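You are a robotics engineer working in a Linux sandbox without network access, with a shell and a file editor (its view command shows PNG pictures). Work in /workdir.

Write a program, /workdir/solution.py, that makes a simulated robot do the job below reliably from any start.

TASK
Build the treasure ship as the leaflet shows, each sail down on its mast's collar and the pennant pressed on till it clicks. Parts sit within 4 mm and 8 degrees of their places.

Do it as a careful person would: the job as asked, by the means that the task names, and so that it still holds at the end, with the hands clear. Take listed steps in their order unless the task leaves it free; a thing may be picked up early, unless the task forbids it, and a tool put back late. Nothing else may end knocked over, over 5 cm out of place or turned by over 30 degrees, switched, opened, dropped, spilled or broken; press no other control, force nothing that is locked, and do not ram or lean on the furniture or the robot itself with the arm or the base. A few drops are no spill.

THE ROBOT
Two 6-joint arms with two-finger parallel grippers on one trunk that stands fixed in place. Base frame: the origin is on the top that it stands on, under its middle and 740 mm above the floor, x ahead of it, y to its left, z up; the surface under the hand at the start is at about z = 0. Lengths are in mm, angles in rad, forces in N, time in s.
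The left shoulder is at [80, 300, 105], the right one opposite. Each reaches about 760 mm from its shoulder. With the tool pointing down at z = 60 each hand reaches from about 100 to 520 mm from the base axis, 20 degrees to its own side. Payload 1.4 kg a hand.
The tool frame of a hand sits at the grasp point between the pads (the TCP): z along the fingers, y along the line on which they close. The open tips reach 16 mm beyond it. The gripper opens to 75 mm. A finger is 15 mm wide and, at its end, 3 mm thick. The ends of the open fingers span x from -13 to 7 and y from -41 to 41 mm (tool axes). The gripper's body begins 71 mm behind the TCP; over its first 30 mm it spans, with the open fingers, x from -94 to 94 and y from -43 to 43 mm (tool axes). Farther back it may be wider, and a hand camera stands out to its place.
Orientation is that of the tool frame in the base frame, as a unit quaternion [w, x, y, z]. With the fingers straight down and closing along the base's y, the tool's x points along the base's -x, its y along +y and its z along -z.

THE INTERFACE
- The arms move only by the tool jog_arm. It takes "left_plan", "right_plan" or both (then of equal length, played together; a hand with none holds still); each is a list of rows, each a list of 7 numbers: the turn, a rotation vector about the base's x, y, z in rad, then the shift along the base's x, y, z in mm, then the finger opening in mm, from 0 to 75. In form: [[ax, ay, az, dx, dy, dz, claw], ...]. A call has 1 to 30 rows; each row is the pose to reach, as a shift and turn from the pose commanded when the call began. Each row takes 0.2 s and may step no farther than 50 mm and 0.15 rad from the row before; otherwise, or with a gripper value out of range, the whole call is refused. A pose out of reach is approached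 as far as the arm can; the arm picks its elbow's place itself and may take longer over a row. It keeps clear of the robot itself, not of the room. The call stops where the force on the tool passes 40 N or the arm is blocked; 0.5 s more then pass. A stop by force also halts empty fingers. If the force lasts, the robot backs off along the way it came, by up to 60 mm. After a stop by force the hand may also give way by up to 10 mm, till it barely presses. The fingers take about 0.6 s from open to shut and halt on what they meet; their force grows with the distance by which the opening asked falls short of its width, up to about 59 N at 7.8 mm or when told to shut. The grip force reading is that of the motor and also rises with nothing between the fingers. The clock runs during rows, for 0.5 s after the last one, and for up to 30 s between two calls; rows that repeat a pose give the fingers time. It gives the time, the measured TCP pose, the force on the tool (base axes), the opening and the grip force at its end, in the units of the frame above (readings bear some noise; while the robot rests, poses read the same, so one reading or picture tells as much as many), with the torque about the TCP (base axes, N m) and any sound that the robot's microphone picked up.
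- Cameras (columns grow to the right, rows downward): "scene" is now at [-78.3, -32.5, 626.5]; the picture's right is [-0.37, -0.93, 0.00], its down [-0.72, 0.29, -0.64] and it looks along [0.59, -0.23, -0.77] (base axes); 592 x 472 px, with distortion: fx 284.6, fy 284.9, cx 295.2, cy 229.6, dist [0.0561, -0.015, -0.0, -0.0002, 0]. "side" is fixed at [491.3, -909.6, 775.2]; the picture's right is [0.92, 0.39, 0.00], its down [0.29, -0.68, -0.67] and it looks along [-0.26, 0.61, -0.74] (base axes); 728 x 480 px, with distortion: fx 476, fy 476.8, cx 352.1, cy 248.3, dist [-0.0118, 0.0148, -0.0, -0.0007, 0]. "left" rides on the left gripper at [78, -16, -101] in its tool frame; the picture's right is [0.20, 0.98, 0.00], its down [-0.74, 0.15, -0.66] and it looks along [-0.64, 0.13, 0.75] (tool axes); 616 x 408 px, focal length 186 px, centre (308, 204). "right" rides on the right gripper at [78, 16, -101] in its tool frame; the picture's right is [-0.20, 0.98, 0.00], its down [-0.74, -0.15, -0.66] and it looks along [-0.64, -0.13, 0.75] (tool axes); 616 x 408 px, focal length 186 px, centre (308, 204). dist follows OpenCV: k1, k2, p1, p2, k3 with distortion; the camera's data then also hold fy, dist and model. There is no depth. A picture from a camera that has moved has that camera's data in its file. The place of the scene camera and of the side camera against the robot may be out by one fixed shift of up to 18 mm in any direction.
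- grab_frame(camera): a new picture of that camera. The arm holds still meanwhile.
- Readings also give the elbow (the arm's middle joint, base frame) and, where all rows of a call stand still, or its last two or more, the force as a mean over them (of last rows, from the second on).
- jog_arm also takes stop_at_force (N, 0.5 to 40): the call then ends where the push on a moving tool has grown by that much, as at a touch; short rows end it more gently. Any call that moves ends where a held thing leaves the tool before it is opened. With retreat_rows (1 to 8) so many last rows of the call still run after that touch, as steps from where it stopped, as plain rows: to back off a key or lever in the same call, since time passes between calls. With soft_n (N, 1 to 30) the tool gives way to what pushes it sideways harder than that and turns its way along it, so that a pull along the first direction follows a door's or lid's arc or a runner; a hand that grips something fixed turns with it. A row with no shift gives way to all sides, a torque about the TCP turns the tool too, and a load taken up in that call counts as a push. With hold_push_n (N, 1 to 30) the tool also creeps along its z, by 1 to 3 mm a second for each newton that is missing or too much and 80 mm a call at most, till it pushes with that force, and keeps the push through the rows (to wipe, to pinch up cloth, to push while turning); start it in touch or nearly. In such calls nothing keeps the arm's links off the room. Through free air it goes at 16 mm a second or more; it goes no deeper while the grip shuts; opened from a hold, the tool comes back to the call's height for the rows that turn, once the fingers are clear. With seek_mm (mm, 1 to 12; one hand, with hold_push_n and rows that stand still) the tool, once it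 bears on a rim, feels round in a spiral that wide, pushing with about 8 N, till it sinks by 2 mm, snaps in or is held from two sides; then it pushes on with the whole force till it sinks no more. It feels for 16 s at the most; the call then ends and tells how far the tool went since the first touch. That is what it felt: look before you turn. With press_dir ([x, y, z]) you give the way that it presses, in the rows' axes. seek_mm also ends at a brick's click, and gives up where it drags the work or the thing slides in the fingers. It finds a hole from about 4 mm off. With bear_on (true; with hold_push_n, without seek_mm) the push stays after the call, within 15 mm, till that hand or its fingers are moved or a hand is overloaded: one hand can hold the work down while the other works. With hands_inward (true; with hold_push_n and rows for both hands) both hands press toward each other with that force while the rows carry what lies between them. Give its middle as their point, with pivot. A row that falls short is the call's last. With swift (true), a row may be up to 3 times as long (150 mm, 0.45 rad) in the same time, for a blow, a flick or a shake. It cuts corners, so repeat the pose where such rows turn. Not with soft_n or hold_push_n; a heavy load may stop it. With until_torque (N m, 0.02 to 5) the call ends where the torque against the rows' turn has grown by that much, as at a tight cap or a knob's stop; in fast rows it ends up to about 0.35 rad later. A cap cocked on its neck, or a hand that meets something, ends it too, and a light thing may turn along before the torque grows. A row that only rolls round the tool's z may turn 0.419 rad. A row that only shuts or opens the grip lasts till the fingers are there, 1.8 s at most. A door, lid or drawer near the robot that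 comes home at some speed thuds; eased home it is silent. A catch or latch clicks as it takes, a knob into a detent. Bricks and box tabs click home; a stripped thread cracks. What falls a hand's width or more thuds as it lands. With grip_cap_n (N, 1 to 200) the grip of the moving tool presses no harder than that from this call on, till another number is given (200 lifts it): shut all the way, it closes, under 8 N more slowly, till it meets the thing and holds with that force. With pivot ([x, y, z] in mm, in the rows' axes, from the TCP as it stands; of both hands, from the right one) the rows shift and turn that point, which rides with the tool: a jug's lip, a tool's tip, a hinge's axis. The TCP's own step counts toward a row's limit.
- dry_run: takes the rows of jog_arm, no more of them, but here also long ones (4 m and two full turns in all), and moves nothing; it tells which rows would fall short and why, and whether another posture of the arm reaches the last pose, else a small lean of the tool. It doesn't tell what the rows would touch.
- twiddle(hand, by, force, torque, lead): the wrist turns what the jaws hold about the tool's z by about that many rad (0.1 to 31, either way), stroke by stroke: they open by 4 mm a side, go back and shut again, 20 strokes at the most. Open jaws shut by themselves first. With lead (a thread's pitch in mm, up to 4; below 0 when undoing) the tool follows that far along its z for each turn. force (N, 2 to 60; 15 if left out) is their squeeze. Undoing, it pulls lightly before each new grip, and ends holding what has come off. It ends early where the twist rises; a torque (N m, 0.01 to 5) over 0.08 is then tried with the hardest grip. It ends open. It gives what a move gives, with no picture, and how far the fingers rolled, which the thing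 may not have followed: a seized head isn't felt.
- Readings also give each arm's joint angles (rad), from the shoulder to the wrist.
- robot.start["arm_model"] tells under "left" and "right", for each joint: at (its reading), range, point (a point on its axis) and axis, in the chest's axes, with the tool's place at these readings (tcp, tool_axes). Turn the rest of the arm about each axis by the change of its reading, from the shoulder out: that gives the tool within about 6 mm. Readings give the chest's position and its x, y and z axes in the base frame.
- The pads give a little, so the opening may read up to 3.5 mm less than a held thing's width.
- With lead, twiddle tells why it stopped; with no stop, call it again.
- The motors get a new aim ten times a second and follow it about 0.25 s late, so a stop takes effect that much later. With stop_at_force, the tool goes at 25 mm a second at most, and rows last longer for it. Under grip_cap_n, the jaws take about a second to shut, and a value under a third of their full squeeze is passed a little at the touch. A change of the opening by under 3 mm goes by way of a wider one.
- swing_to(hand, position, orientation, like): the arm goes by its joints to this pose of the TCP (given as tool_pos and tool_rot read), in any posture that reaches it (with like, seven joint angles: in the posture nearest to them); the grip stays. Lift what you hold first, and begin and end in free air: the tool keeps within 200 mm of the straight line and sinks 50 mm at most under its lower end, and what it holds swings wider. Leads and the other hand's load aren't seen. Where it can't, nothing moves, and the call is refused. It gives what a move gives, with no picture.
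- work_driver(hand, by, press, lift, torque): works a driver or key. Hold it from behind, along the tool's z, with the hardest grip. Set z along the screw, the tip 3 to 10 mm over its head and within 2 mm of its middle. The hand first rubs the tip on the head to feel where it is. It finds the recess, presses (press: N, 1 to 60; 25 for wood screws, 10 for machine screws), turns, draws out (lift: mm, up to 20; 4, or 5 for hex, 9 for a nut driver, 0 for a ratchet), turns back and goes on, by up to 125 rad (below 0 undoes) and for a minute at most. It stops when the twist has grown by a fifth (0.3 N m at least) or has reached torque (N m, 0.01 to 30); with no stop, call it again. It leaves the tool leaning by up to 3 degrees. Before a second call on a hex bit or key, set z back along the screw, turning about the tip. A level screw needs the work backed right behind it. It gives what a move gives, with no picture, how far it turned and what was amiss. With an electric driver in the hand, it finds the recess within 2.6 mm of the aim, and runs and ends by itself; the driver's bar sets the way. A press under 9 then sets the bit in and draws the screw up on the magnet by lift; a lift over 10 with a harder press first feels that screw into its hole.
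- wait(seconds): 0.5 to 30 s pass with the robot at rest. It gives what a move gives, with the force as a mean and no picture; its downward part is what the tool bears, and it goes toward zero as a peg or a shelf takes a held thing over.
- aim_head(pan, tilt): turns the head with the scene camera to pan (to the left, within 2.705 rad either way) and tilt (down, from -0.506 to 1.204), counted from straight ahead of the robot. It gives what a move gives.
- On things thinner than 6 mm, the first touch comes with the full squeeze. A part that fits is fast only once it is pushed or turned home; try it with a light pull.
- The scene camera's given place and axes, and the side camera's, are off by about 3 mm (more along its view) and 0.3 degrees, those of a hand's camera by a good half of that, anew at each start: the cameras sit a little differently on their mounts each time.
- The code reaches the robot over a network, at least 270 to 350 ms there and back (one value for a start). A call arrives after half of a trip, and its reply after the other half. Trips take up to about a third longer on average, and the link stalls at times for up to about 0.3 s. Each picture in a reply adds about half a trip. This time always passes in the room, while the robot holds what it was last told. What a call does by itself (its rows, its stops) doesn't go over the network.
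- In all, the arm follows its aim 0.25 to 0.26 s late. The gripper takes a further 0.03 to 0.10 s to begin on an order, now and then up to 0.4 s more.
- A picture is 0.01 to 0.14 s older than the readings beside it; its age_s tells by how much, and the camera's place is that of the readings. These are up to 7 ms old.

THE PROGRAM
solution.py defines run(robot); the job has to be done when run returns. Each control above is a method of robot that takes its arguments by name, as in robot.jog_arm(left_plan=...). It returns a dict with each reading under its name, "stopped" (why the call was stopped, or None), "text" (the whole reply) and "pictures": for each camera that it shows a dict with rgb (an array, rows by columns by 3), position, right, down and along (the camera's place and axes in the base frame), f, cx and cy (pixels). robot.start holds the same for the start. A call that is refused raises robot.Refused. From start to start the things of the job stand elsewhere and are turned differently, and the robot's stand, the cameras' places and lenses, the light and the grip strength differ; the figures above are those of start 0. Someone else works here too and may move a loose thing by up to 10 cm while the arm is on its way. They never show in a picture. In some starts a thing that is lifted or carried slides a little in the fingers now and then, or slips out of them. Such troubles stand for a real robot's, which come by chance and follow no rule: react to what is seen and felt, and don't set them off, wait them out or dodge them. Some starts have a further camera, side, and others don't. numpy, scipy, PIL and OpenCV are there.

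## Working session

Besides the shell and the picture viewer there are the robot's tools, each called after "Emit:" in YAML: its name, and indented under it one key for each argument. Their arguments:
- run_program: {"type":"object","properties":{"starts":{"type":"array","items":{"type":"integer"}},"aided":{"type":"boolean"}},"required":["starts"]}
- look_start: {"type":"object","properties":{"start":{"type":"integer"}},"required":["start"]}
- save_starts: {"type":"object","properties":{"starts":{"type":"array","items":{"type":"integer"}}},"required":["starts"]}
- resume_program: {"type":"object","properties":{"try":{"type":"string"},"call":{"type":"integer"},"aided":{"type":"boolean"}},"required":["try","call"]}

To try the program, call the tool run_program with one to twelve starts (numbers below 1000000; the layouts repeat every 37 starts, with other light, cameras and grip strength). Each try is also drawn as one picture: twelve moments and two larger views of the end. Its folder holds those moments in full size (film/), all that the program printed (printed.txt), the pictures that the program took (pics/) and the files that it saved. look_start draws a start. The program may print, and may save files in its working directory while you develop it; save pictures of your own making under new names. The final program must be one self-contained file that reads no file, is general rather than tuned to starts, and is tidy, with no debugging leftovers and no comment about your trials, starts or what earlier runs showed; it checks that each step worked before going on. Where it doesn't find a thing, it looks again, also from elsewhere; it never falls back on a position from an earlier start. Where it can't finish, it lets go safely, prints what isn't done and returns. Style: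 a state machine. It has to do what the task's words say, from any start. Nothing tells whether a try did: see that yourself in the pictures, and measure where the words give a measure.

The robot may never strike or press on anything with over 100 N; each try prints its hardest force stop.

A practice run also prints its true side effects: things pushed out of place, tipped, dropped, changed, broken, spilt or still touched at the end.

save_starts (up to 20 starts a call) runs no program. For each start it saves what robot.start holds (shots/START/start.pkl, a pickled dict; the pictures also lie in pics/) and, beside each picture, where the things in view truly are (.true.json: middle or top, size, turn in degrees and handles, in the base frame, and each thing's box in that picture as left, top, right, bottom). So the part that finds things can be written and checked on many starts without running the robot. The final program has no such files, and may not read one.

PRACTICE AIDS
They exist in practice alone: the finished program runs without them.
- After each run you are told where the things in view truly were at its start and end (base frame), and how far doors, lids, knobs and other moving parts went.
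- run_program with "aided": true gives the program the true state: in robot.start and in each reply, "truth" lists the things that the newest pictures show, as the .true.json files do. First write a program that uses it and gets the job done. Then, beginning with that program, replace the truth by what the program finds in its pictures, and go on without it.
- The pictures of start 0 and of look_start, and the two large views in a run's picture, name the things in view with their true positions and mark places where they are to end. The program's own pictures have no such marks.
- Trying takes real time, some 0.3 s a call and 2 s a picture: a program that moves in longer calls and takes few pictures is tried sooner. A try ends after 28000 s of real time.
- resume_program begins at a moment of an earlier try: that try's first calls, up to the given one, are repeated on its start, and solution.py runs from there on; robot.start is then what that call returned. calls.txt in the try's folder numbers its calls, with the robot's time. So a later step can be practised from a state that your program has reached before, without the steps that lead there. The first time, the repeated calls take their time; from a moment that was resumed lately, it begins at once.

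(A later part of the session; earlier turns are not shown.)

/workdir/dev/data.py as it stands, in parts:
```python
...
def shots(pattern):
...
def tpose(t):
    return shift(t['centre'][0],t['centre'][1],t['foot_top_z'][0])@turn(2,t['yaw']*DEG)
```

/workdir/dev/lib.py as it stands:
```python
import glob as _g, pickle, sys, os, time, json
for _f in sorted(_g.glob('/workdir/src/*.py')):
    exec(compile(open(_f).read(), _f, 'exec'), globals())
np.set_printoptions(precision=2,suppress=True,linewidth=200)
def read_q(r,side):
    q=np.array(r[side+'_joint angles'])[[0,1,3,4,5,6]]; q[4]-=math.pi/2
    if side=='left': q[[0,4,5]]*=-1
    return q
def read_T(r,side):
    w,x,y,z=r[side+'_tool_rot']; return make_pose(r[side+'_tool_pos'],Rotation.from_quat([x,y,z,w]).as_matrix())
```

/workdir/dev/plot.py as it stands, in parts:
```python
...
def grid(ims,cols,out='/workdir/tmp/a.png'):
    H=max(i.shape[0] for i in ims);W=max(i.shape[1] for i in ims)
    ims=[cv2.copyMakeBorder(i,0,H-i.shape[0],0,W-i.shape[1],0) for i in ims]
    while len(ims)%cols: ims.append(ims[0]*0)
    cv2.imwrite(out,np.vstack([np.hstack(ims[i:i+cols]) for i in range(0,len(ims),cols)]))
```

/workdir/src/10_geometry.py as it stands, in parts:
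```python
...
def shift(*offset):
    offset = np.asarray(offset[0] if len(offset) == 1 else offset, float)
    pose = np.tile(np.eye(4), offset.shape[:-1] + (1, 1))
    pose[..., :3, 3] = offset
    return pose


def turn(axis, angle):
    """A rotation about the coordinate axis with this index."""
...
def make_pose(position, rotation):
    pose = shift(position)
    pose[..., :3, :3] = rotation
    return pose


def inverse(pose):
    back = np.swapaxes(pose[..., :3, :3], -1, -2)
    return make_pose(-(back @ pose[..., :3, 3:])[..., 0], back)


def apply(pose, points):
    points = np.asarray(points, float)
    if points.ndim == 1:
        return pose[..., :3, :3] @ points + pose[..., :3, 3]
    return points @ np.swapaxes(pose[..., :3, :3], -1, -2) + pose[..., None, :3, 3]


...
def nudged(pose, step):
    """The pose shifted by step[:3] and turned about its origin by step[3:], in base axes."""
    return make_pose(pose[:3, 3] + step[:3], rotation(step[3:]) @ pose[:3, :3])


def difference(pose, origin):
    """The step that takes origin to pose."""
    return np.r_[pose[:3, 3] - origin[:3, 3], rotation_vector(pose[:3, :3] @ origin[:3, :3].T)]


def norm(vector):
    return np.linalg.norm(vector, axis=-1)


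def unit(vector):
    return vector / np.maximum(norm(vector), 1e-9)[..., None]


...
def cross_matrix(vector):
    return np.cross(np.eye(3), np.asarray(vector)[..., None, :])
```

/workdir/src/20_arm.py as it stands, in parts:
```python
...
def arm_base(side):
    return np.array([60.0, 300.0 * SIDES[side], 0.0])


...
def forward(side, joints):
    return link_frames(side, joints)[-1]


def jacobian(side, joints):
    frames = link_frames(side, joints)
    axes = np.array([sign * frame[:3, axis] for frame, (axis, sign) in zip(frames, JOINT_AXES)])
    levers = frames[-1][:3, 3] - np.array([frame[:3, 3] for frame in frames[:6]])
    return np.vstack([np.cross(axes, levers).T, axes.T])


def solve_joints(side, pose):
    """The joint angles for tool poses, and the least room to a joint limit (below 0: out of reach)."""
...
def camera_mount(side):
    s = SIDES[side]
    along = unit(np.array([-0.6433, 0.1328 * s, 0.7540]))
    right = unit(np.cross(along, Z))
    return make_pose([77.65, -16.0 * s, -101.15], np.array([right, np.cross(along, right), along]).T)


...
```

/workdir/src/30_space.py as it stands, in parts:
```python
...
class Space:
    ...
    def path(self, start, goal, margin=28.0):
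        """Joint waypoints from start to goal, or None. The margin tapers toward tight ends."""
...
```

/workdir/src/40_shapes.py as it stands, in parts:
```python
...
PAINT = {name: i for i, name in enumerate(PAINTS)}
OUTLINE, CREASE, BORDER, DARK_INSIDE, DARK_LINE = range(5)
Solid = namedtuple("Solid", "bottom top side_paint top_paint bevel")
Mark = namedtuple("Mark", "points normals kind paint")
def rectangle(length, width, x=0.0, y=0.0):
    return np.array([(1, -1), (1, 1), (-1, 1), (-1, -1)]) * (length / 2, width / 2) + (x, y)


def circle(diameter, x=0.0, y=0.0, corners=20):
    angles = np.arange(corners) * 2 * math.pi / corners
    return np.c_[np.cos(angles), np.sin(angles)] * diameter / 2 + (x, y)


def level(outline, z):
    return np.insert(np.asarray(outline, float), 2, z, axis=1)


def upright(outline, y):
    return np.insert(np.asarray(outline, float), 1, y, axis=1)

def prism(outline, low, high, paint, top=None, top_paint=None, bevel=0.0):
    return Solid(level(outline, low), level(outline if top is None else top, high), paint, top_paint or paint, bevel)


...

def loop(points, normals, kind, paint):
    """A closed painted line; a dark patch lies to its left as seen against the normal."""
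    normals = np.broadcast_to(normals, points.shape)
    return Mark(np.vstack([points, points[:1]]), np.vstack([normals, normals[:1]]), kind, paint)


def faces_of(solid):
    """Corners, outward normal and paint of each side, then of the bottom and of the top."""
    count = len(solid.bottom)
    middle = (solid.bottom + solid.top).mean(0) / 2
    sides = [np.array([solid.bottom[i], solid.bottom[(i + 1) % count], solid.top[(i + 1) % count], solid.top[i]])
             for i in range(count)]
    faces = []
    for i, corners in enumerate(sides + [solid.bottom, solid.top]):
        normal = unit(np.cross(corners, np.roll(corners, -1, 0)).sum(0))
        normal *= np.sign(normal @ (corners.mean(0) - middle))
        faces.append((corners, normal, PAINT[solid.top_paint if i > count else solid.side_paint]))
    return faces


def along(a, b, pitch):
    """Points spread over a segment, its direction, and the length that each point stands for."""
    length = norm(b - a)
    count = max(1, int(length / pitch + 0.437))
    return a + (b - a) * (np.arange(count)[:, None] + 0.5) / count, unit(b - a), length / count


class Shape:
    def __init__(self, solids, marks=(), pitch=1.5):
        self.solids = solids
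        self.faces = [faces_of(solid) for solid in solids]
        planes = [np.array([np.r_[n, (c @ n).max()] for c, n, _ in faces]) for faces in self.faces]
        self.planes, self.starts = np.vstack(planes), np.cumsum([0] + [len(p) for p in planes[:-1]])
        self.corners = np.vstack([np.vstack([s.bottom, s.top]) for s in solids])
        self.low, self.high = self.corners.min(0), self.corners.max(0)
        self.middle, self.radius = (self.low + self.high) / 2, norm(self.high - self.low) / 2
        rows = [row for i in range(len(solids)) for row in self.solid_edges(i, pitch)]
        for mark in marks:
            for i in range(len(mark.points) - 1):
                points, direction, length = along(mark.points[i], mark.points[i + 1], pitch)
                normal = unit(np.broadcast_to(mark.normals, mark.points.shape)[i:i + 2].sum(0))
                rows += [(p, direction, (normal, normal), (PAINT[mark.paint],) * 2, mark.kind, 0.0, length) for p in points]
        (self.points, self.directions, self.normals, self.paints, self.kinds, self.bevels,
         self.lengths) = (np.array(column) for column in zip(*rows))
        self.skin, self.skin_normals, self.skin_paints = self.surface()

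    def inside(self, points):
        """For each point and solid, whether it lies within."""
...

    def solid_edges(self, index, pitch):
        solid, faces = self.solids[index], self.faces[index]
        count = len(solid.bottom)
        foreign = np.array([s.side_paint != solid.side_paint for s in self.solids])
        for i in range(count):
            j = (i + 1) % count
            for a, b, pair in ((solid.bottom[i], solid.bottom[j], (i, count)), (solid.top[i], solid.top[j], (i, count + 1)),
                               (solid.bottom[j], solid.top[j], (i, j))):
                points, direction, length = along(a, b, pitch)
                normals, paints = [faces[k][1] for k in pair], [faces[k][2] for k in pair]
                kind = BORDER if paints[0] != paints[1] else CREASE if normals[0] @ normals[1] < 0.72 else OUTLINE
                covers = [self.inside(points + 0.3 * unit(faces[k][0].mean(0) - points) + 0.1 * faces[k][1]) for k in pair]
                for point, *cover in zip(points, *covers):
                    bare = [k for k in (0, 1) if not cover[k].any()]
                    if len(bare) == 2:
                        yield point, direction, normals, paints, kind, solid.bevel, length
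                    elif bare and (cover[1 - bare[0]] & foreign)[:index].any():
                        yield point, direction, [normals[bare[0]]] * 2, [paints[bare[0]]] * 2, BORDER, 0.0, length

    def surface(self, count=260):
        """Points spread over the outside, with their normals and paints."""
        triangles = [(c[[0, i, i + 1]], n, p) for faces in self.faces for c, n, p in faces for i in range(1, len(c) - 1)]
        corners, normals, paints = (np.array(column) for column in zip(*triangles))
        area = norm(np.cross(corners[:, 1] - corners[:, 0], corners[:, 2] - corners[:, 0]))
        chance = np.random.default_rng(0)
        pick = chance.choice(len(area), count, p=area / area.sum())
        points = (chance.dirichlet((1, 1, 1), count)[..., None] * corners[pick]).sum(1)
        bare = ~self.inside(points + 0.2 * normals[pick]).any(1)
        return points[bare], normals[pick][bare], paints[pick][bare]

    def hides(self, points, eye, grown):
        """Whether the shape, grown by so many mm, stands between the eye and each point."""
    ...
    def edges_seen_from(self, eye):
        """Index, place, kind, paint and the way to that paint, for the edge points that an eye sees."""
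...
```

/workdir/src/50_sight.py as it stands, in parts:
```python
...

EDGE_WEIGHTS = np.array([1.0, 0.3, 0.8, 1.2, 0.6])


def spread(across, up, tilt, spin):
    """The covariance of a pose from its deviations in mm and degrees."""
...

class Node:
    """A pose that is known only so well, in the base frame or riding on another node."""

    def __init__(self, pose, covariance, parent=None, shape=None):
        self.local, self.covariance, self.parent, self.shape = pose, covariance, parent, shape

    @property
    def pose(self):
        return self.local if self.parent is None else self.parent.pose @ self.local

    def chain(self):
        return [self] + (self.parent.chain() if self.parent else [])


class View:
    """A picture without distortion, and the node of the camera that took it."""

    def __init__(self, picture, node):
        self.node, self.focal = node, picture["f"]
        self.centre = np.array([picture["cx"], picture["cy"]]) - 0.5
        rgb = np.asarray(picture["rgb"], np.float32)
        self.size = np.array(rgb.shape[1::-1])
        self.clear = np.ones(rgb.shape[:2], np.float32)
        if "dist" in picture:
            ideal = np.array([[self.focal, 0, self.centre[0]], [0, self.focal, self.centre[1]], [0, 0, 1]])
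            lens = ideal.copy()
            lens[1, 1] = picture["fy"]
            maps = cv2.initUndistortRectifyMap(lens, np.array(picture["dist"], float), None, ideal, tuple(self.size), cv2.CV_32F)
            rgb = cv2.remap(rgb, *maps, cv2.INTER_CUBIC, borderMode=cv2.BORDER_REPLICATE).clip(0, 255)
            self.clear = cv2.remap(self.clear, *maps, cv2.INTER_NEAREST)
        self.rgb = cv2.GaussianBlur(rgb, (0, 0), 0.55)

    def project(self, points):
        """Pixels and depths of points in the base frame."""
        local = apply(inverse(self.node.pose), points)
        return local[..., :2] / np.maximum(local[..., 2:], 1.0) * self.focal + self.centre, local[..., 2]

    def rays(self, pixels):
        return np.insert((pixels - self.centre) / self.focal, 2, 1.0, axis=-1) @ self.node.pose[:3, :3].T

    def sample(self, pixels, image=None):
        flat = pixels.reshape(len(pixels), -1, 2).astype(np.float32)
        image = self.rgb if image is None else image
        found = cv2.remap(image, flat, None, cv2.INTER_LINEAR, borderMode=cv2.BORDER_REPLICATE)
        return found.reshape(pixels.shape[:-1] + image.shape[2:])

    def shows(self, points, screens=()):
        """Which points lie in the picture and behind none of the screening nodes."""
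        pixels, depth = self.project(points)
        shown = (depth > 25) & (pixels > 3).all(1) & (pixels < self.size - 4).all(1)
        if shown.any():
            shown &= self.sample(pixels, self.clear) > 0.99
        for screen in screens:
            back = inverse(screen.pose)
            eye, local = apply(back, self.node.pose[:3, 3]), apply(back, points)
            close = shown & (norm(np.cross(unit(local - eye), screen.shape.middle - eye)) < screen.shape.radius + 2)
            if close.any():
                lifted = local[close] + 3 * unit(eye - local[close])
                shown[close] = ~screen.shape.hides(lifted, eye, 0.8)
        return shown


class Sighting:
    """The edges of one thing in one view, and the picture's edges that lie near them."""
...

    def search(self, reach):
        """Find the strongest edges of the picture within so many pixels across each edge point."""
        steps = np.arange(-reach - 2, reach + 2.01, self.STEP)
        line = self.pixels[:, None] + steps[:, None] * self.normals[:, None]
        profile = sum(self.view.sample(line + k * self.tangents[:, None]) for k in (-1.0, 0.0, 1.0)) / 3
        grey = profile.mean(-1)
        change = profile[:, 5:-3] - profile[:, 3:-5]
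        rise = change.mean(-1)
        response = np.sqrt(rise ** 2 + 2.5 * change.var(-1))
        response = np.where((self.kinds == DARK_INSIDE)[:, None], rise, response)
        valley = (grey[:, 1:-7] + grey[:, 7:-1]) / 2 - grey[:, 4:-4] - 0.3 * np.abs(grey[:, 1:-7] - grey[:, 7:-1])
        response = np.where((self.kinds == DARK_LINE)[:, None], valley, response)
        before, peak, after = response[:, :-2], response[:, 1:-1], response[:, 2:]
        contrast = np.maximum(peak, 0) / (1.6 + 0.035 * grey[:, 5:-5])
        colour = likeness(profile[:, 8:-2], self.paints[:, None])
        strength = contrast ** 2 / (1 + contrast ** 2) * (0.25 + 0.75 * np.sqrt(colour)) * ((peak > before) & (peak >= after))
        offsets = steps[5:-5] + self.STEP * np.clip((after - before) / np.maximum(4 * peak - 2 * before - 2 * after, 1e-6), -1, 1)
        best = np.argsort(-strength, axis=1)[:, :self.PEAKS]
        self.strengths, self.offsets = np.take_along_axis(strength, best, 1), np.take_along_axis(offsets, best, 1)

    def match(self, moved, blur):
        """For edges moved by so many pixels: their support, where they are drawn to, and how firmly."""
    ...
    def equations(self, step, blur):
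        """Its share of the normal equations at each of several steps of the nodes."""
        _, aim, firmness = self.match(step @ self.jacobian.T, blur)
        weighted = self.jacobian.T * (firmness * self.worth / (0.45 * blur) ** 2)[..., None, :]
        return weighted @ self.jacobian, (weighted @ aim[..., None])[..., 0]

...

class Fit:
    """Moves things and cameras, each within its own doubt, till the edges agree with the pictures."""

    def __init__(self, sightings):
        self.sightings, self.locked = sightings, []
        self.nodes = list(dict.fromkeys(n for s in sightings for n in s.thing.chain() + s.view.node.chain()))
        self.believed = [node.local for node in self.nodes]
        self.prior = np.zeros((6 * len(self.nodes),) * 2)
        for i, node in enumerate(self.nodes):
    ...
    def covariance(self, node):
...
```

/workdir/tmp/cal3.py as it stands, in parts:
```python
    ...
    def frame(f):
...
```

```bash
cd /workdir; mkdir -p old; cp -r src old/src1; cp -r dev old/dev1
python - <<'E'
s=open('src/40_shapes.py').read()
s=s.replace('Solid = namedtuple("Solid", "bottom top side_paint top_paint bevel")','Solid = namedtuple("Solid", "rings paints bevel")  # A convex stack of rings; a paint for each band and for the top.')
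a=s.index('def prism(');b=s.index('def loop(')
s=s[:a]+'''def stack(rings, paints, bevel=0.0):
    paints = [paints] * len(rings) if isinstance(paints, str) else paints
    return Solid(np.array([level(outline, z) for outline, z in rings]), paints, bevel)


def prism(outline, low, high, paint, bevel=0.0):
    return stack([(outline, low), (outline, high)], paint, bevel)


def plate(outline, front, back, paint, bevel=0.0):
    return Solid(np.array([upright(outline, front), upright(outline, back)]), [paint] * 2, bevel)


'''+s[b:]
a=s.index('def faces_of(');b=s.index('def along(')
s=s[:a]+'''def faces_of(solid):
    """Corners, outward normal and paint of each side, band by band, then of the bottom and of the top."""
    rings, middle = solid.rings, solid.rings.mean((0, 1))
    sides = [(np.array([low[i - 1], low[i], high[i], high[i - 1]]), paint)
             for low, high, paint in zip(rings, rings[1:], solid.paints) for i in range(len(low))]
    faces = []
    for corners, paint in sides + [(rings[0], solid.paints[0]), (rings[-1], solid.paints[-1])]:
        normal = unit(np.cross(corners, np.roll(corners, -1, 0)).sum(0))
        faces.append((corners, normal * np.sign(normal @ (corners.mean(0) - middle)), PAINT[paint]))
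    return faces


'''+s[b:]
s=s.replace("self.corners = np.vstack([np.vstack([s.bottom, s.top]) for s in solids])","self.corners = np.vstack([solid.rings.reshape(-1, 3) for solid in solids])")
a=s.index('    def solid_edges(');b=s.index('    def surface(')
s=s[:a]+'''    def solid_edges(self, index, pitch):
        solid, faces = self.solids[index], self.faces[index]
        rings, (layers, count, _) = solid.rings, solid.rings.shape
        foreign = np.array([other.paints[-1] != solid.paints[0] for other in self.solids])
        edges = []
        for r, i in itertools.product(range(layers), range(count)):
            side = r * count + i
            edges.append((rings[r, i - 1], rings[r, i], (side - count if r else -2, side if r < layers - 1 else -1)))
            if r < layers - 1:
                edges.append((rings[r, i], rings[r + 1, i], (side, r * count + (i + 1) % count)))
        for a, b, pair in edges:
            points, direction, length = along(a, b, pitch)
            normals, paints = [faces[k][1] for k in pair], [faces[k][2] for k in pair]
            kind = BORDER if paints[0] != paints[1] else CREASE if normals[0] @ normals[1] < 0.72 else OUTLINE
            covers = [self.inside(points + 0.3 * unit(faces[k][0].mean(0) - points) + 0.1 * faces[k][1]) for k in pair]
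            for point, *cover in zip(points, *covers):
                bare = [k for k in (0, 1) if not cover[k].any()]
                if len(bare) == 2:
                    yield point, direction, normals, paints, kind, solid.bevel, length
                elif bare and (cover[1 - bare[0]] & foreign)[:index].any():
                    yield point, direction, [normals[bare[0]]] * 2, [paints[bare[0]]] * 2, BORDER, 0.0, length

'''+s[b:]
open('src/40_shapes.py','w').write(s)

s=open('src/50_sight.py').read()
a=s.index('class Node:')
s=s[:a]+'''class View:
    """A picture without distortion, and the pose of the camera that took it."""

    def __init__(self, picture):
        self.pose = make_pose(picture["position"], np.transpose([picture[axis] for axis in ("right", "down", "along")]))
        self.focal, self.centre = picture["f"], np.array([picture["cx"], picture["cy"]]) - 0.5
        rgb = np.asarray(picture["rgb"], np.float32)
        self.size = np.array(rgb.shape[1::-1])
        self.clear = np.ones(rgb.shape[:2], np.float32)
        if "dist" in picture:
            ideal = np.array([[self.focal, 0, self.centre[0]], [0, self.focal, self.centre[1]], [0, 0, 1]])
            lens = ideal.copy()
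            lens[1, 1] = picture["fy"]
            maps = cv2.initUndistortRectifyMap(lens, np.array(picture["dist"], float), None, ideal, tuple(self.size), cv2.CV_32F)
            rgb = cv2.remap(rgb, *maps, cv2.INTER_CUBIC, borderMode=cv2.BORDER_REPLICATE).clip(0, 255)
            self.clear = cv2.remap(self.clear, *maps, cv2.INTER_NEAREST)
        self.rgb = cv2.GaussianBlur(rgb, (0, 0), 0.55)

    def project(self, points):
        """Pixels and depths of points in the base frame."""
        local = (points - self.pose[:3, 3]) @ self.pose[:3, :3]
        return local[..., :2] / np.maximum(local[..., 2:], 1.0) * self.focal + self.centre, local[..., 2]

    def rays(self, pixels):
        return np.insert((pixels - self.centre) / self.focal, 2, 1.0, axis=-1) @ self.pose[:3, :3].T

    def sample(self, pixels, image=None):
        flat = pixels.reshape(len(pixels), -1, 2).astype(np.float32)
        image = self.rgb if image is None else image
        found = cv2.remap(image, flat, None, cv2.INTER_LINEAR, borderMode=cv2.BORDER_REPLICATE)
        return found.reshape(pixels.shape[:-1] + image.shape[2:])

    def shows(self, points, screens=()):
        """Which points lie in the picture and behind none of the screens, each a shape and its pose."""
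        pixels, depth = self.project(points)
        shown = (depth > 25) & (pixels > 3).all(1) & (pixels < self.size - 4).all(1)
        if shown.any():
            shown &= self.sample(pixels, self.clear) > 0.99
            shown[shown] = unscreened(points[shown], self.pose[:3, 3], screens)
        return shown


def unscreened(points, eye, screens):
    free = np.ones(len(points), bool)
    for shape, pose in screens:
        close = free & (norm(np.cross(unit(points - eye), apply(pose, shape.middle) - eye)) < shape.radius + 2)
        if close.any():
            back = inverse(pose)
            lifted = points[close] + 3 * unit(eye - points[close])
            free[close] = ~shape.hides(apply(back, lifted), apply(back, eye), 0.8)
    return free


class Edges:
    """The edges of a shape at one pose in one view, and the picture's edges that lie near them."""

    STEP, PEAKS, FEWEST = 0.5, 7, 8

    def __init__(self, view, shape, pose, screens):
        self.view = view
        index, points, kinds, paints, inward = shape.edges_seen_from(apply(inverse(pose), view.pose[:3, 3]))
        points = apply(pose, points)
        pixels, depth = view.project(points)
        tangents = (view.project(points + 0.01 * shape.directions[index] @ pose[:3, :3].T)[0] - pixels) * 100
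        covered = np.cumsum(norm(tangents) * shape.lengths[index] * view.shows(points, screens))
        keep = np.flatnonzero(np.diff(covered // max(1.7, covered.max(initial=0) / 420), prepend=0))
        self.count, self.index, self.kinds, self.paints = len(keep), index[keep], kinds[keep], paints[keep]
        self.points, self.pixels, self.tangents = points[keep], pixels[keep], unit(tangents[keep])
        normals = self.tangents[:, ::-1] * (1, -1)
        paint_side = view.project(self.points + 0.1 * inward[keep] @ pose[:3, :3].T)[0] - self.pixels
        self.normals = normals * np.where((normals * paint_side).sum(1) < 0, -1, 1)[:, None]
        slope = np.c_[self.normals * view.focal, -(self.normals * (self.pixels - view.centre)).sum(1)]
        slope = slope / depth[keep, None] @ view.pose[:3, :3].T
        self.jacobian = np.c_[slope, np.cross(self.points - pose[:3, 3], slope)]
        self.weights = EDGE_WEIGHTS[self.kinds]
        self.worth = 1 / (1 + self.weights.sum() / 45)

'''+s[s.index('    def search('):s.index('class Fit:')].replace("Its share of the normal equations at each of several steps of the nodes.","The normal equations at each of several steps of the pose.")+'''def fit_shape(view, shape, pose, covariance, screens=()):
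    """Move a shape within its doubt till its edges agree with the picture."""
    prior, taken = np.linalg.inv(covariance), np.zeros(6)
    for widest in (12.0, 1.2, 0.5):
        edges = Edges(view, shape, nudged(pose, taken), screens)
        if edges.count < Edges.FEWEST:
            return Sighting(pose, covariance, 0.0, 0)
        doubt = float(np.clip(np.sqrt(((edges.jacobian @ covariance) * edges.jacobian).sum(1).mean()), 0.5, widest))
        edges.search(math.ceil(2.8 * doubt + 1.5))
        steps, blur = np.zeros((1, 6)), max(1.0, 0.3 * doubt)
        if widest > 2:
            draws = np.random.default_rng(0).normal(size=(int(60 + 50 * doubt), 6)) @ np.linalg.cholesky(covariance).T
            steps = np.vstack([steps, draws[np.argsort(-edges.support(draws, blur))[:14]]])
        for blur in np.geomspace(1.3 * blur, 0.7, 9 if widest > 2 else 5):
            matrix, vector = edges.equations(steps, blur)
            steps = np.linalg.solve(matrix + prior, (vector - prior @ taken)[..., None])[..., 0]
        support = edges.support(steps)
        best = np.argmax(support - 0.004 * (((steps + taken) @ prior) * (steps + taken)).sum(1))
        taken = difference(nudged(nudged(pose, taken), steps[best]), pose)
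    return Sighting(nudged(pose, taken), np.linalg.inv(matrix[best] + prior), support[best], edges.count)
'''
s=s.replace("EDGE_WEIGHTS = np.array([1.0, 0.3, 0.8, 1.2, 0.6])\n","EDGE_WEIGHTS = np.array([1.0, 0.3, 0.8, 1.2, 0.6])\nSighting = namedtuple(\"Sighting\", \"pose covariance quality count\")\n")
open('src/50_sight.py','w').write(s)
E
cat > dev/models.py <<'E'
from data import *
def overlay(view,items,k=2,pad=12,size=None,gam=.7,text='',flip=True,screens=None,box=None):
    """items: (shape,pose)"""
    E=[Edges(view,s,p,[i for i in (screens or items) if i[1] is not p]) for s,p in items];E=[e for e in E if e.count>=1]
    if not E and box is None: return np.zeros((50,50,3),np.uint8)
    P=np.vstack([e.pixels for e in E]) if box is None else np.array(box);lo=P.min(0)-pad;hi=P.max(0)+pad
    if size: k=size/(hi-lo).max();c=(lo+hi)/2;lo=c-size/k/2;hi=c+size/k/2
    o,sg=(hi,-1) if flip else (lo,1)
    im=cv2.warpAffine(view.rgb[...,::-1],np.array([[sg/k,0,o[0]],[0,sg/k,o[1]]]),tuple(np.round((hi-lo)*k).astype(int)),flags=cv2.INTER_CUBIC|cv2.WARP_INVERSE_MAP)
    im=(255*(im.clip(0,255)/255)**gam).astype(np.uint8)
    for e in E:
        e.search(3);sup=e.match(np.zeros(e.count),.8)[0]
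        for p,u in zip(e.pixels,sup): cv2.circle(im,tuple(np.round(sg*(p-o)*k*16).astype(int)),10,(0,255,0) if u>.4 else (255,0,255),-1,cv2.LINE_AA,4)
    cv2.putText(im,text,(2,12),0,.4,(0,255,255))
    return im
def shape_jac(e,sh,dP,pose):
    sl=e.jacobian[:,:3]@pose[:3,:3];i=e.index
    loc=apply(inverse(pose),e.points);db=(loc-sh.points[i])/np.maximum(sh.bevels[i],1e-6)[:,None]
    return np.array([(sl*((s2.points[i]-sh.points[i])+db*(s2.bevels[i]-sh.bevels[i])[:,None])).sum(1)/h for s2,h in dP]).T.reshape(e.count,-1)
def variants(make,p,keys):
    sh=make(p);dP=[]
    for k in keys:
        for e in(1e-4,-1e-4):
            s2=make({**p,k:p[k]+e})
            if len(s2.points)==len(sh.points): break
        else: s2=sh;print('rigid',k)
        dP.append((s2,e))
    return sh,dP
E
cat > tmp/fing.py <<'E'
import sys; sys.path.insert(0,'/workdir/dev')
from models import *
def fingers(p,w):
    S=[]
    for s in(1,-1):
        def ring(x0,x1,t,z): return ([(x0,s*w/2),(x1,s*w/2),(x1,s*(w/2+t)),(x0,s*(w/2+t))],z)
        R=[ring(p['a0'],p['b0'],p['t0'],16),ring(p['a1'],p['b1'],p['t1'],p['z1']),ring(p['a2'],p['b2'],p['t2'],p['z2'])]
        S+=[stack(R[:2],'any'),stack(R[1:],'any')]
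    sh=Shape(S);k=(np.abs(sh.directions[:,2])>.1)|(sh.points[:,2]>15)
    sh.lengths=sh.lengths*k;sh.kinds[:]=OUTLINE
    return sh
p=dict(a0=-4,b0=6,t0=3,a1=-19,b1=6,t1=7,z1=-2,a2=-50,b2=7,t2=20,z2=-38)
S=[s for s in shots('010*') if s['what']=='fingers']+[s for s in shots('011*') if s['cam']!='scene'][::8]
G={}
for s in S:
    w=s['last'][s['cam']+'_grip_width']
    if w>10: G.setdefault((s['run'][9:],s['cam']),[]).append((View(s['p']),round(w/5)*5))
M={g:np.zeros(6) for g in G};keys=[k for k in p if k not in('z2',)]
Pi=np.linalg.inv(spread(1.7,1.7,.2,.2));p0=dict(p)
for it in range(9):
    V={w:variants(lambda p:fingers(p,w),p,keys) for w in(75,40,20)}
    A=np.eye(len(keys))/4;b=np.array([p0[k]-p[k] for k in keys])/4;blur=max(.7,4*.7**it);back=[]
    for g in G:
        Hc=Pi.copy();bc=-Pi@M[g];Hpc=0
        for v,w in G[g]:
            v.pose=nudged(camera_mount(g[1]),M[g]);e=Edges(v,V[w][0],np.eye(4),());e.search(10)
            _,aim,f=e.match(np.zeros(e.count),blur);f=f*e.worth/(.45*blur)**2
            Jp=shape_jac(e,*V[w],np.eye(4));Jc=-np.c_[e.jacobian[:,:3],np.cross(e.points-v.pose[:3,3],e.jacobian[:,:3])]
            A+=Jp.T*f@Jp;b+=Jp.T*f@aim;Hc+=Jc.T*f@Jc;bc+=Jc.T*f@aim;Hpc=Hpc+Jp.T*f@Jc
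        Hi=np.linalg.inv(Hc);A-=Hpc@Hi@Hpc.T;b-=Hpc@Hi@bc;back.append((g,Hi,bc,Hpc))
    d=np.linalg.solve(A,b)
    for k,x in zip(keys,d): p[k]+=x
    for g,Hi,bc,Hpc in back: M[g]+=Hi@(bc-Hpc.T@d)
print({k:round(v,2) for k,v in p.items()},np.sqrt(np.diag(np.linalg.inv(A))))
for g in G: print(g,M[g]*[1,1,1,57,57,57])
grid([overlay(G[g][i][0],[(fingers(p,G[g][i][1]),np.eye(4))],2) for g,i in zip(G,(0,3,1,2))],2)
E
python tmp/fing.py | sed 's/np.float64//g'
```

```text
{'a0': (-5.6), 'b0': (6.31), 't0': (2.57), 'a1': (-25.83), 'b1': (6.89), 't1': (7.02), 'z1': (-11.09), 'a2': (-43.18), 'b2': (7.48), 't2': (17.62), 'z2': -38} [0.55 0.54 0.05 0.56 0.54 0.07 0.23 0.54 0.54 0.13]
('14', 'left') [-4.06  0.71  6.37 -0.01  0.03 -0.22]
('14', 'right') [ 0.69  1.93  0.66 -0.16 -0.    0.43]
('20', 'left') [ 2.6  -0.43 -1.44 -0.02  0.05 -0.34]
('20', 'right') [ 1.01 -0.67  0.18 -0.09 -0.    0.19]
('4', 'left') [ 0.47  0.19  2.42  0.13  0.15 -0.29]
('4', 'right') [-0.76  0.24  0.69 -0.11 -0.11  0.39]
```

View /workdir/tmp/a.png

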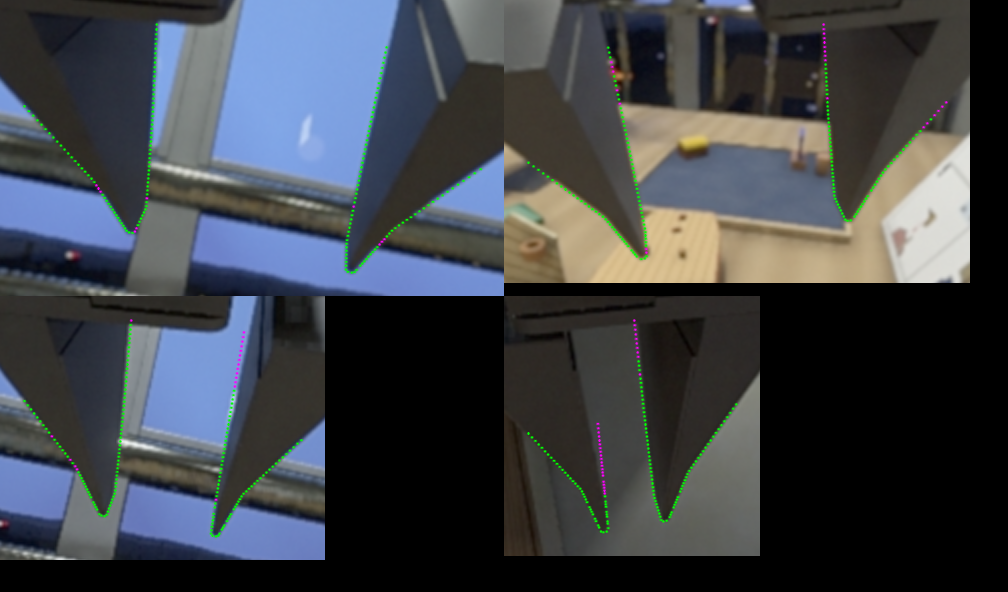

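```bash
cd /workdir; python - <<'E'
s=open('tmp/fing.py').read()
s=s.replace("def ring(x0,x1,t,z): return ([(x0,s*w/2),(x1,s*w/2),","def ring(x0,x1,t,z,i=0,j=0): return ([(x0,s*(w/2+i)),(x1,s*(w/2+i)),")
s=s.replace("p['t0'],16)","p['t0'],16,p['i0'])").replace("p['t1'],p['z1'])","p['t1'],p['z1'],p['i1'])").replace("p['t2'],p['z2'])","p['t2'],p['z2'],p['i2'])")
s=s.replace("p=dict(a0=-4,b0=6,t0=3,a1=-19,b1=6,t1=7,z1=-2,a2=-50,b2=7,t2=20,z2=-38)","p=dict(a0=-5,b0=6.3,t0=2.6,a1=-25,b1=6.9,t1=7,z1=-11,a2=-43,b2=7.4,t2=17.6,z2=-38,i0=0,i1=0.1,i2=.3)")
s=s.replace("Hc=Pi.copy()","R=camera_mount(g[1])[:3,:3];C=spread(1.5,3.5,.2,.2);C[:3,:3]=R@C[:3,:3]@R.T;Pi=np.linalg.inv(C);Hc=Pi.copy()").replace("range(9)","range(14)")
open('tmp/fing.py','w').write(s)
E
python tmp/fing.py | sed 's/np.float64//g'
```

```text
{'a0': (-5.2), 'b0': (6.95), 't0': (2.71), 'a1': (-27.8), 'b1': (7.04), 't1': (7.4), 'z1': (-10.46), 'a2': (-52.71), 'b2': (7.38), 't2': (18.52), 'z2': -38, 'i0': (0.11), 'i1': (0.8), 'i2': (2.63)} [0.59 0.58 0.06 0.61 0.57 0.08 0.27 0.65 0.57 0.16 0.05 0.04 0.06]
('14', 'left') [-3.08  1.15  5.99  0.02  0.04  0.13]
('14', 'right') [ 1.82  1.5   0.09 -0.18  0.    0.06]
('20', 'left') [ 3.69 -0.14 -1.89 -0.03  0.03 -0.04]
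('20', 'right') [ 2.14 -0.99 -0.28 -0.08 -0.04 -0.12]
('4', 'left') [1.55 0.48 2.01 0.11 0.12 0.02]
('4', 'right') [ 0.24 -0.02  0.23 -0.09 -0.1   0.09]
```

View /workdir/tmp/a.png

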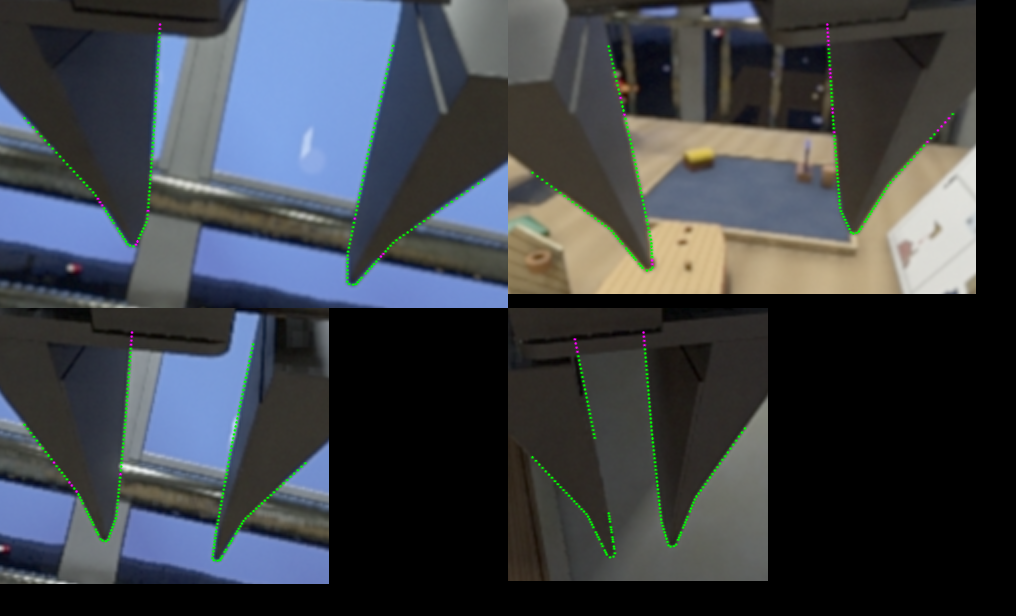

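```bash
cd /workdir; cat > src/55_belief.py <<'E'
# --------------------------------------------------------------------------
# Belief: one Kalman filter over the things' poses and the robot's own errors.
# --------------------------------------------------------------------------


def carry_step(lever):
    """What a step of a pose does at the end of a lever fixed to it."""
    return np.block([[np.eye(3), -cross_matrix(lever)], [np.zeros((3, 3)), np.eye(3)]])


def in_base_axes(pose):
    return np.kron(np.eye(2), pose[:3, :3])


class Node:
    """A pose that is known only so well, in the base frame or riding on another node."""

    def __init__(self, local, parent=None):
        self.local, self.parent = local, parent

    @property
    def frame(self):
        return self.parent.pose if self.parent else np.eye(4)

    @property
    def pose(self):
        return self.frame @ self.local

    def move(self, step):
        self.local = nudged(self.local, step)

    def own_effect(self):
        return np.eye(6)

    def effects(self, point):
        """For this node and those that bear it, how their unknowns move a pose at this point."""
        effect = carry_step(point - self.pose[:3, 3]) @ in_base_axes(self.frame) @ self.own_effect()
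        return [(self, effect)] + (self.parent.effects(point) if self.parent else [])


class Linkage(Node):
    """The tool on the arm's foot. Each joint is off its reading by a constant and by its share of the load."""

    DOUBT = np.diag(np.array([1.0, 0.8, 0.8, 2.0, 2.0, 2.5, 0.1, 0.5, 0.6, 1.5, 1.5, 1.5]) * DEG) ** 2

    def __init__(self, side, foot):
        super().__init__(np.eye(4), foot)
        self.side, self.errors, self.joints = side, np.zeros(12), np.zeros(6)

    def shares(self, joints):
        return np.hstack([np.eye(6), np.diag(jacobian(self.side, joints)[2] / 300 + (0, 1, 1, 0, 0, 0))])

    def read(self, joints):
        self.joints = joints
        self.local = shift(-arm_base(self.side)) @ forward(self.side, joints + self.shares(joints) @ self.errors)

    def reading_for(self, pose):
        """The joint readings at which the tool truly has this pose."""
        joints = solve_joints(self.side, shift(arm_base(self.side)) @ inverse(self.frame) @ pose)[0]
        return joints - self.shares(joints) @ self.errors

    def move(self, step):
        self.errors = self.errors + step
        self.read(self.joints)

    def own_effect(self):
        return jacobian(self.side, self.joints) @ self.shares(self.joints)


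class Belief:
    def __init__(self):
        self.slots, self.covariance = {}, np.zeros((0, 0))

    def reset(self, node, covariance):
        """Take a node in, or forget what was learnt about it."""
        if node not in self.slots:
            self.slots[node] = slice(len(self.covariance), len(self.covariance) + len(covariance))
            self.covariance = np.pad(self.covariance, (0, len(covariance)))
        self.covariance[self.slots[node]] = self.covariance[:, self.slots[node]] = 0
        self.loosen(node, covariance)
        return node

    def loosen(self, node, covariance):
        self.covariance[self.slots[node], self.slots[node]] += covariance

    def sensitivity(self, node, other, point):
        matrix = np.zeros((6, len(self.covariance)))
        for sign, chain in ((1, node), (-1, other)):
            for link, effect in chain.effects(point):
                matrix[:, self.slots[link]] += sign * effect
        return matrix

    def doubt(self, node, other, point=None):
        """The covariance of one node's pose against another's."""
        matrix = self.sensitivity(node, other, node.pose[:3, 3] if point is None else point)
        return matrix @ self.covariance @ matrix.T

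    def learn(self, node, other, doubt, pose, covariance):
        """Take in that a node, sought with some doubt against another, was found at a pose."""
        matrix = self.sensitivity(node, other, node.pose[:3, 3])
        gain = self.covariance @ matrix.T @ np.linalg.inv(doubt)
        step = difference(pose, node.pose)
        wanted = inverse(other.pose) @ nudged(node.pose, matrix @ gain @ step)
        for _ in range(2):
            for link, slot in self.slots.items():
                link.move(gain[slot] @ step)
            step = difference(other.pose @ wanted, node.pose)
        self.covariance -= gain @ (doubt - covariance) @ gain.T
        self.covariance = (self.covariance + self.covariance.T) / 2


def sighting_slack(eye, pose, shape):
    """How far any one fit may be off, mostly along the line of sight."""
    middle = apply(pose, shape.middle)
    slack = spread(0.12, 0.12, 0.15 + 12 / shape.radius, 0.1 + 12 / shape.radius)
    slack[:3, :3] += np.outer(middle - eye, middle - eye) * (0.002 + 0.15 / shape.radius) ** 2
    lever = carry_step(pose[:3, 3] - middle)
    return lever @ slack @ lever.T
E
cat > dev/pm.py <<'E'
from models import *
def hull(p):
    half=[(p['x0'],p['w0']),(p['x1'],p['w1']),(p['x2'],p['w2']),(p['x3'],p['w3']),(p['x4'],p['w4']),(p['x5'],p['w5'])]
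    out=np.array([(x,-y) for x,y in half]+half[::-1]);D=p['D']
    low=out*(p['sx'],p['sy'])+(p['ox'],0)
    S=[stack([(low,0),(out,p['za']),(out,p['zb']),(out,D)],['any','brown','red','deck'],p['bev'])]
    S.append(stack([([(p['xb'],-p['wb']),(p['xq'],-p['wq']),(p['xq'],p['wq']),(p['xb'],p['wb'])],D),([(p['xt'],-p['wt']),(p['xe'],-p['wt2']),(p['xe'],p['wt2']),(p['xt'],p['wt'])],p['H'])],'red'))
    for s in(1,-1): S.append(prism(circle(p['dp'],p['xp'],s*p['yp'],12),D,D+p['hp'],'wood',bevel=.6))
    H=[rectangle(p['sl'],p['sw'],p['xs']),circle(p['dm'],p['xm']),rectangle(p['cl'],p['cw'],p['xc']),circle(p['dM'],p['xM']),circle(p['db'],p['xbar'],p['ybar']),circle(p['db'],p['xbar'],-p['ybar']),circle(p['dm'],p['xf'])]
    return Shape(S,[loop(level(h,D),Z,DARK_INSIDE,'deck') for h in H],2.)
def sail(p,W,T,H,paint):
    out=np.array([(p['W'],0),(p['W'],p['zf']),(p['xp'],p['H']),(p['xs'],p['zs']),(-p['W2'],p['zb']),(p['xl'],0)]);T=p['T'];y0=T-p['th']
    S=[plate(out,y0,T,paint,p['bev'])]
    M=[]
    for a,b in((0,p['hr']),(p['zr'],p['zr']+p['hr'])):
        S.append(prism(circle(p['do'],p['xr'],p['yr']),a,b,'wood',bevel=p['bevr']))
        M.append(loop(level(circle(p['di'],p['xr'],p['yr']),b),Z,BORDER,'any'))
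    for i in range(5):
        ln=[(W-1,p['a0']+i*p['a1']),(-W*(.85,.92,.85,.72,.3)[i],0)]
        ln[1]=(ln[1][0],ln[0][1]+(ln[0][0]-ln[1][0])/50*p['b%d'%i])
        M+=[Mark(upright(ln,y0),-Y,DARK_LINE,paint),Mark(upright(ln,T),Y,DARK_LINE,paint)]
    return Shape(S,M)
def rudder(p):
    t=p['th']/2
    return Shape([plate([(p['xh'],p['zh']),(p['X1'],p['zh']),(p['X1'],p['H']),(p['xh'],p['H'])],-t,t,'blue',p['bev']),
      plate([(p['t0'],p['zt']),(p['t1'],p['zt']),(p['t1'],p['zh']),(p['t0'],p['zh'])],-p['tt'],p['tt'],'blue',p['bev']),
      plate([(p['X0'],0),(p['xb'],0),(p['xb'],p['z2']),(p['xh'],p['z2']),(p['X0'],p['z1'])],-t,t,'blue',p['bev']),
      prism(rectangle(p['sl'],p['sw'],p['sx']),0,p['sh'],'wood',bevel=.6)])
def pennant(p):
    c=circle(p['d'],p['xc'])
    return Shape([stack([(c,0),(c,p['z1']),(circle(p['d2'],p['xc']),p['H'])],'yellow',p['bev']),
       plate([(6,p['f0']),(6,p['f1']),(p['X0'],p['ft'])],-p['th']/2,p['th']/2,'yellow')],pitch=1.)
def mast(p):
    c=circle(p['d'])
    return Shape([stack([(c,0),(c,p['H']-p['z1']),(circle(p['d2']),p['H'])],'wood',.3),prism(circle(p['dc']),p['c0'],p['c1'],'dark',bevel=.6)])
def cabin(p):
    M=[loop(level(rectangle(p['il'],p['iw']),p['H']),Z,BORDER,'white')]
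    for k in range(4):
        R=turn(2,k*math.pi/2)
        for c in((-p['ys'],p['ys']) if k%2==0 else (-p['yl'],0,p['yl'])):
            M.append(loop(apply(R,upright(rectangle(p['ww'],p['wh'],c,p['wz']),-p['W']/2 if k%2==0 else -p['L']/2)),apply(R,-Y),DARK_INSIDE,'white'))
    return Shape([prism(rectangle(p['L'],p['W']),0,p['H'],'white',bevel=p['bev'])],M)
def roof(p):
    r=rectangle(p['L'],p['W'])
    return Shape([prism(rectangle(p['pl'],p['pw']),0,p['z0'],'green'),stack([(r,p['z0']),(r,p['z1']),(rectangle(p['rw'],p['rl']),p['H'])],'green',p['bev'])])
def chest(p):
    return Shape([prism(rectangle(p['L'],p['W']),0,p['z'],'brown',bevel=p['bev']),plate([(p['L2']/2,p['z']),(p['x1'],p['z1']),(p['x2'],p['z2']),(0,p['H']),(-p['x2'],p['z2']),(-p['x1'],p['z1']),(-p['L2']/2,p['z'])],-p['W2']/2,p['W2']/2,'yellow',p['bev2'])])
def barrel(p):
    c=circle(p['d'])
    return Shape([prism(c,0,p['H'],'wood',bevel=p['bev'])],[loop(level(c,p['zc']+(i-1.5)*p['dz']),level(unit(c),0),DARK_LINE,'wood') for i in range(4)])
def fingers(w):
    S=[]
    for s in(1,-1):
        R=[([(a,s*(w/2+i)),(7,s*(w/2+i)),(7,s*(w/2+t)),(a,s*(w/2+t))],z) for a,i,t,z in((-5.2,.1,2.7,16),(-27.8,.8,7.4,-10.5),(-65.5,3.5,24.2,-52))]
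        S+=[stack(R[:2],'any'),stack(R[1:],'any')]
    return Shape(S+[prism(rectangle(106,110,-42),-90,-48,'any'),prism(rectangle(66,66,-44),-200,-90,'any')],pitch=20)
MOD={'ship hull':(hull,dict(x0=-140,w2=42.7,bev=.1,xq=129,wq=16.6,xe=140,H=58,w0=26.97,x1=-105.43,w1=37.87,x2=-44.40,x3=46.54,w3=41.79,x4=96.59,w4=30.66,x5=129.74,w5=16.67,D=38,sx=.95,sy=0.8,ox=-1,za=12,zb=28,xb=114.49,wb=23.01,xt=134.18,wt=14.35,wt2=14.21,dp=5.97,xp=-68.59,yp=14.31,hp=7.27,sl=11.98,sw=7.93,xs=-128.2,dm=9.98,xm=-106.,cl=30.78,cw=43.05,xc=-12.61,dM=12.12,xM=22.03,db=23.06,xbar=56.2,ybar=20.31,xf=96.5)),
'small sail':(lambda p:sail(p,29.5,9.5,74,'canvas'),dict(W=29.5,W2=29.5,H=74,T=9.5,zf=59.2,xp=-4,xs=-22.8,zs=58,zb=30,xl=-26.5,th=3,bev=.5,bevr=.6,hr=10,zr=46,do=16,di=9,xr=16.4,yr=-1,a0=9.42,a1=10.15,b0=3.84,b1=7.9,b2=12.3,b3=17,b4=22.3)),
'large sail':(lambda p:sail(p,45,10.5,100,'red'),dict(W=45,W2=45,H=100,T=10.5,zf=79.5,xp=-5.7,xs=-34.2,zs=79.4,zb=43.7,xl=-40.7,th=3,bev=.5,bevr=.6,hr=10,zr=66,do=18,di=11,xr=27,yr=-1,a0=13.2,a1=13.57,b0=3.26,b1=6.7,b2=10.6,b3=14.9,b4=19.7)),
'rudder':(rudder,dict(X0=-21.5,X1=21.5,H=56,th=6,xh=-9.3,zh=34.2,t0=8.8,t1=18.4,zt=18,tt=2.5,xb=-1.6,z1=28.6,z2=38.5,bev=.6,sl=50.5,sw=22.5,sx=-7,sh=15.6)),
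'masthead pennant':(pennant,dict(H=26,X0=-21,d=15.7,xc=13,z1=21.7,d2=10,bev=.5,f0=9,f1=23.7,ft=16.7,th=2)),
'short mast':(mast,dict(H=146,d=8,z1=3,d2=4,dc=14.5,c0=62.7,c1=66.1)),
'tall mast':(mast,dict(H=200,d=10,z1=4,d2=6,dc=16.6,c0=80.4,c1=84)),
'ship cabin':(cabin,dict(L=42,W=52,H=28,il=27.7,iw=37.8,ys=9,yl=12.85,ww=8.7,wh=8,wz=15.2,bev=1)),
'cabin roof':(roof,dict(L=48,W=56,H=26,pl=25,pw=35,z0=8,z1=13,rw=3,rl=28,bev=.6)),
'treasure chest':(chest,dict(L=28,W=40,L2=28,W2=40,H=29,z=19.5,x1=11.5,z1=24,x2=6,z2=27.7,bev=.6,bev2=.6)),
'barrel':(barrel,dict(H=30,d=20,bev=2,zc=15.2,dz=6.1))}
E
cat > tmp/ekf.py <<'E'
import sys; sys.path.insert(0,'/workdir/dev')
from pm import *
MT={('14','left'):[-3.08,1.15,5.99],('14','right'):[1.82,1.5,.09],('20','left'):[3.69,-.14,-1.89],('20','right'):[2.14,-.99,-.28],('4','left'):[1.55,.48,2.01],('4','right'):[.24,0,.23]}
SH={k:m(p) for k,(m,p) in MOD.items()};FG={w:fingers(w) for w in(60,75)}
OUT=[]
for st in('4','14','20'):
    S=[s for s in shots('011_start'+st)+shots('010_start'+st) if s['cam']!='scene' and s['what']!='fingers']
    B=Belief();A={}
    for h in SIDES:
        foot=B.reset(Node(shift(arm_base(h))),spread(2.5,2.5,.6,.1));lk=B.reset(Linkage(h,foot),Linkage.DOUBT)
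        tool=Node(np.eye(4),lk);cam=B.reset(Node(shift(MT[st,h])@camera_mount(h),tool),spread(.7,.7,.15,.15));A[h]=(lk,tool,cam)
    TH=[(t['name'],B.reset(Node(tpose(t)),spread(.4,.1,.1,.4) if 'mast' not in t['name'] else spread(1,.1,1,.1)),t) for t in S[0]['truth'] if t['name'] in SH]
    inn=[]
    for s in S:
        h=s['cam'];lk,tool,cam=A[h];lk.read(solve_joints(h,s['C']@inverse(camera_mount(h)))[0]);tool.local=np.eye(4);B.reset(tool,spread(.6,.6,.2,.2))
        v=View(s['p']);seen=[];pre=tool.pose
        for nm,n,t in sorted(TH,key=lambda t:norm(t[1].pose[:3,3]-cam.pose[:3,3])/SH[t[0]].radius):
            if norm(n.pose[:3,3]-cam.pose[:3,3])>170+SH[nm].radius*1.5: continue
            v.pose=cam.pose;scr=[(SH[a],b.pose) for a,b,_ in TH if b is not n]+[(FG[round(s['last'][h+'_grip_width']/15)*15],tool.pose)]
            D=B.doubt(n,cam)+sighting_slack(v.pose[:3,3],n.pose,SH[nm]);f=fit_shape(v,SH[nm],n.pose,D,scr)
            if f.quality>.45 and f.count>25: B.learn(n,cam,D,f.pose,f.covariance);seen.append((nm,tuple(t['centre']),f.quality))
        if seen: inn.append(difference(tool.pose,pre)*[1,1,1,57,57,57]);OUT.append(dict(s,C2=cam.pose,seen=seen,st=st,tool=tool.pose,j=lk.joints,M=camera_mount(h)@np.eye(4),MT=MT[st,h]))
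    inn=np.array(inn);print(st,len(inn),len(S),np.median(np.abs(inn),0),np.percentile(np.abs(inn),95,0))
    for h in SIDES: print(h,A[h][0].errors/DEG,difference(A[h][0].parent.local,shift(arm_base(h)))*[1,1,1,57,57,57],difference(A[h][2].local,camera_mount(h))*[1,1,1,57,57,57])
pickle.dump(OUT,open('tmp/ekf.pkl','wb'))
for k in SH: q=[x[2] for o in OUT for x in o['seen'] if x[0]==k];print(k,len(q),np.round(np.median(q),2))
E
time python tmp/ekf.py
```

```text
4 123 123 [0.49 0.42 0.33 0.08 0.09 0.08] [1.07 1.71 1.01 0.36 0.33 0.3 ]
left [ 0.03  0.84 -0.31  1.58 -0.04  2.64  0.   -0.14  0.25 -1.26 -0.95 -2.54] [ 6.89 -2.   -0.94 -0.09 -0.92  0.01] [1.97 0.26 1.94 0.02 0.11 0.03]
right [-0.8   0.51  0.17  1.72 -2.69  4.22  0.   -0.15  0.11 -0.98 -1.12 -0.25] [ 9.02 -7.13 -0.44 -0.66 -0.62 -0.03] [-0.06 -0.1  -0.71  0.02  0.03 -0.  ]
14 128 129 [0.47 0.39 0.36 0.08 0.08 0.09] [1.32 1.61 1.27 0.32 0.42 0.3 ]
left [-0.16  0.68  0.3  -1.01 -0.71  0.7   0.   -0.19 -0.05 -0.57 -0.93 -2.01] [-1.51 -1.38  1.19 -0.15 -0.97  0.  ] [-3.03  0.87  5.09 -0.13 -0.01  0.03]
right [-0.39  0.72  0.21  0.98 -0.7  -1.05  0.    0.02 -0.41 -0.46 -1.24 -0.51] [ 6.46 -0.18  1.15 -0.1  -0.83 -0.01] [ 1.91  1.68 -0.5  -0.04  0.1  -0.01]
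20 128 129 [0.37 0.4  0.27 0.08 0.07 0.08] [1.11 1.15 0.97 0.33 0.23 0.29]
left [-0.5   0.74  0.77 -1.31 -1.94 -1.25  0.   -0.03  0.06 -1.04 -1.23 -1.47] [-0.04 -0.25  2.62 -0.22 -1.15 -0.  ] [ 3.9  -0.02 -1.64 -0.07  0.08 -0.03]
right [-0.2   0.36  0.21 -0.74 -0.08  1.7   0.   -0.2   0.14 -0.83 -1.18  0.06] [-0.65 -2.68 -0.9  -0.08 -0.91  0.  ] [ 1.96 -0.52 -1.06  0.04  0.05 -0.05]
ship hull 317 0.7
small sail 89 0.69
large sail 38 0.61
rudder 19 0.53
masthead pennant 11 0.61
short mast 44 0.73
tall mast 32 0.73
ship cabin 28 0.69
cabin roof 10 0.52
treasure chest 44 0.65
barrel 23 0.58
real	0m26.893s
user	0m26.621s
sys	0m1.129s
```

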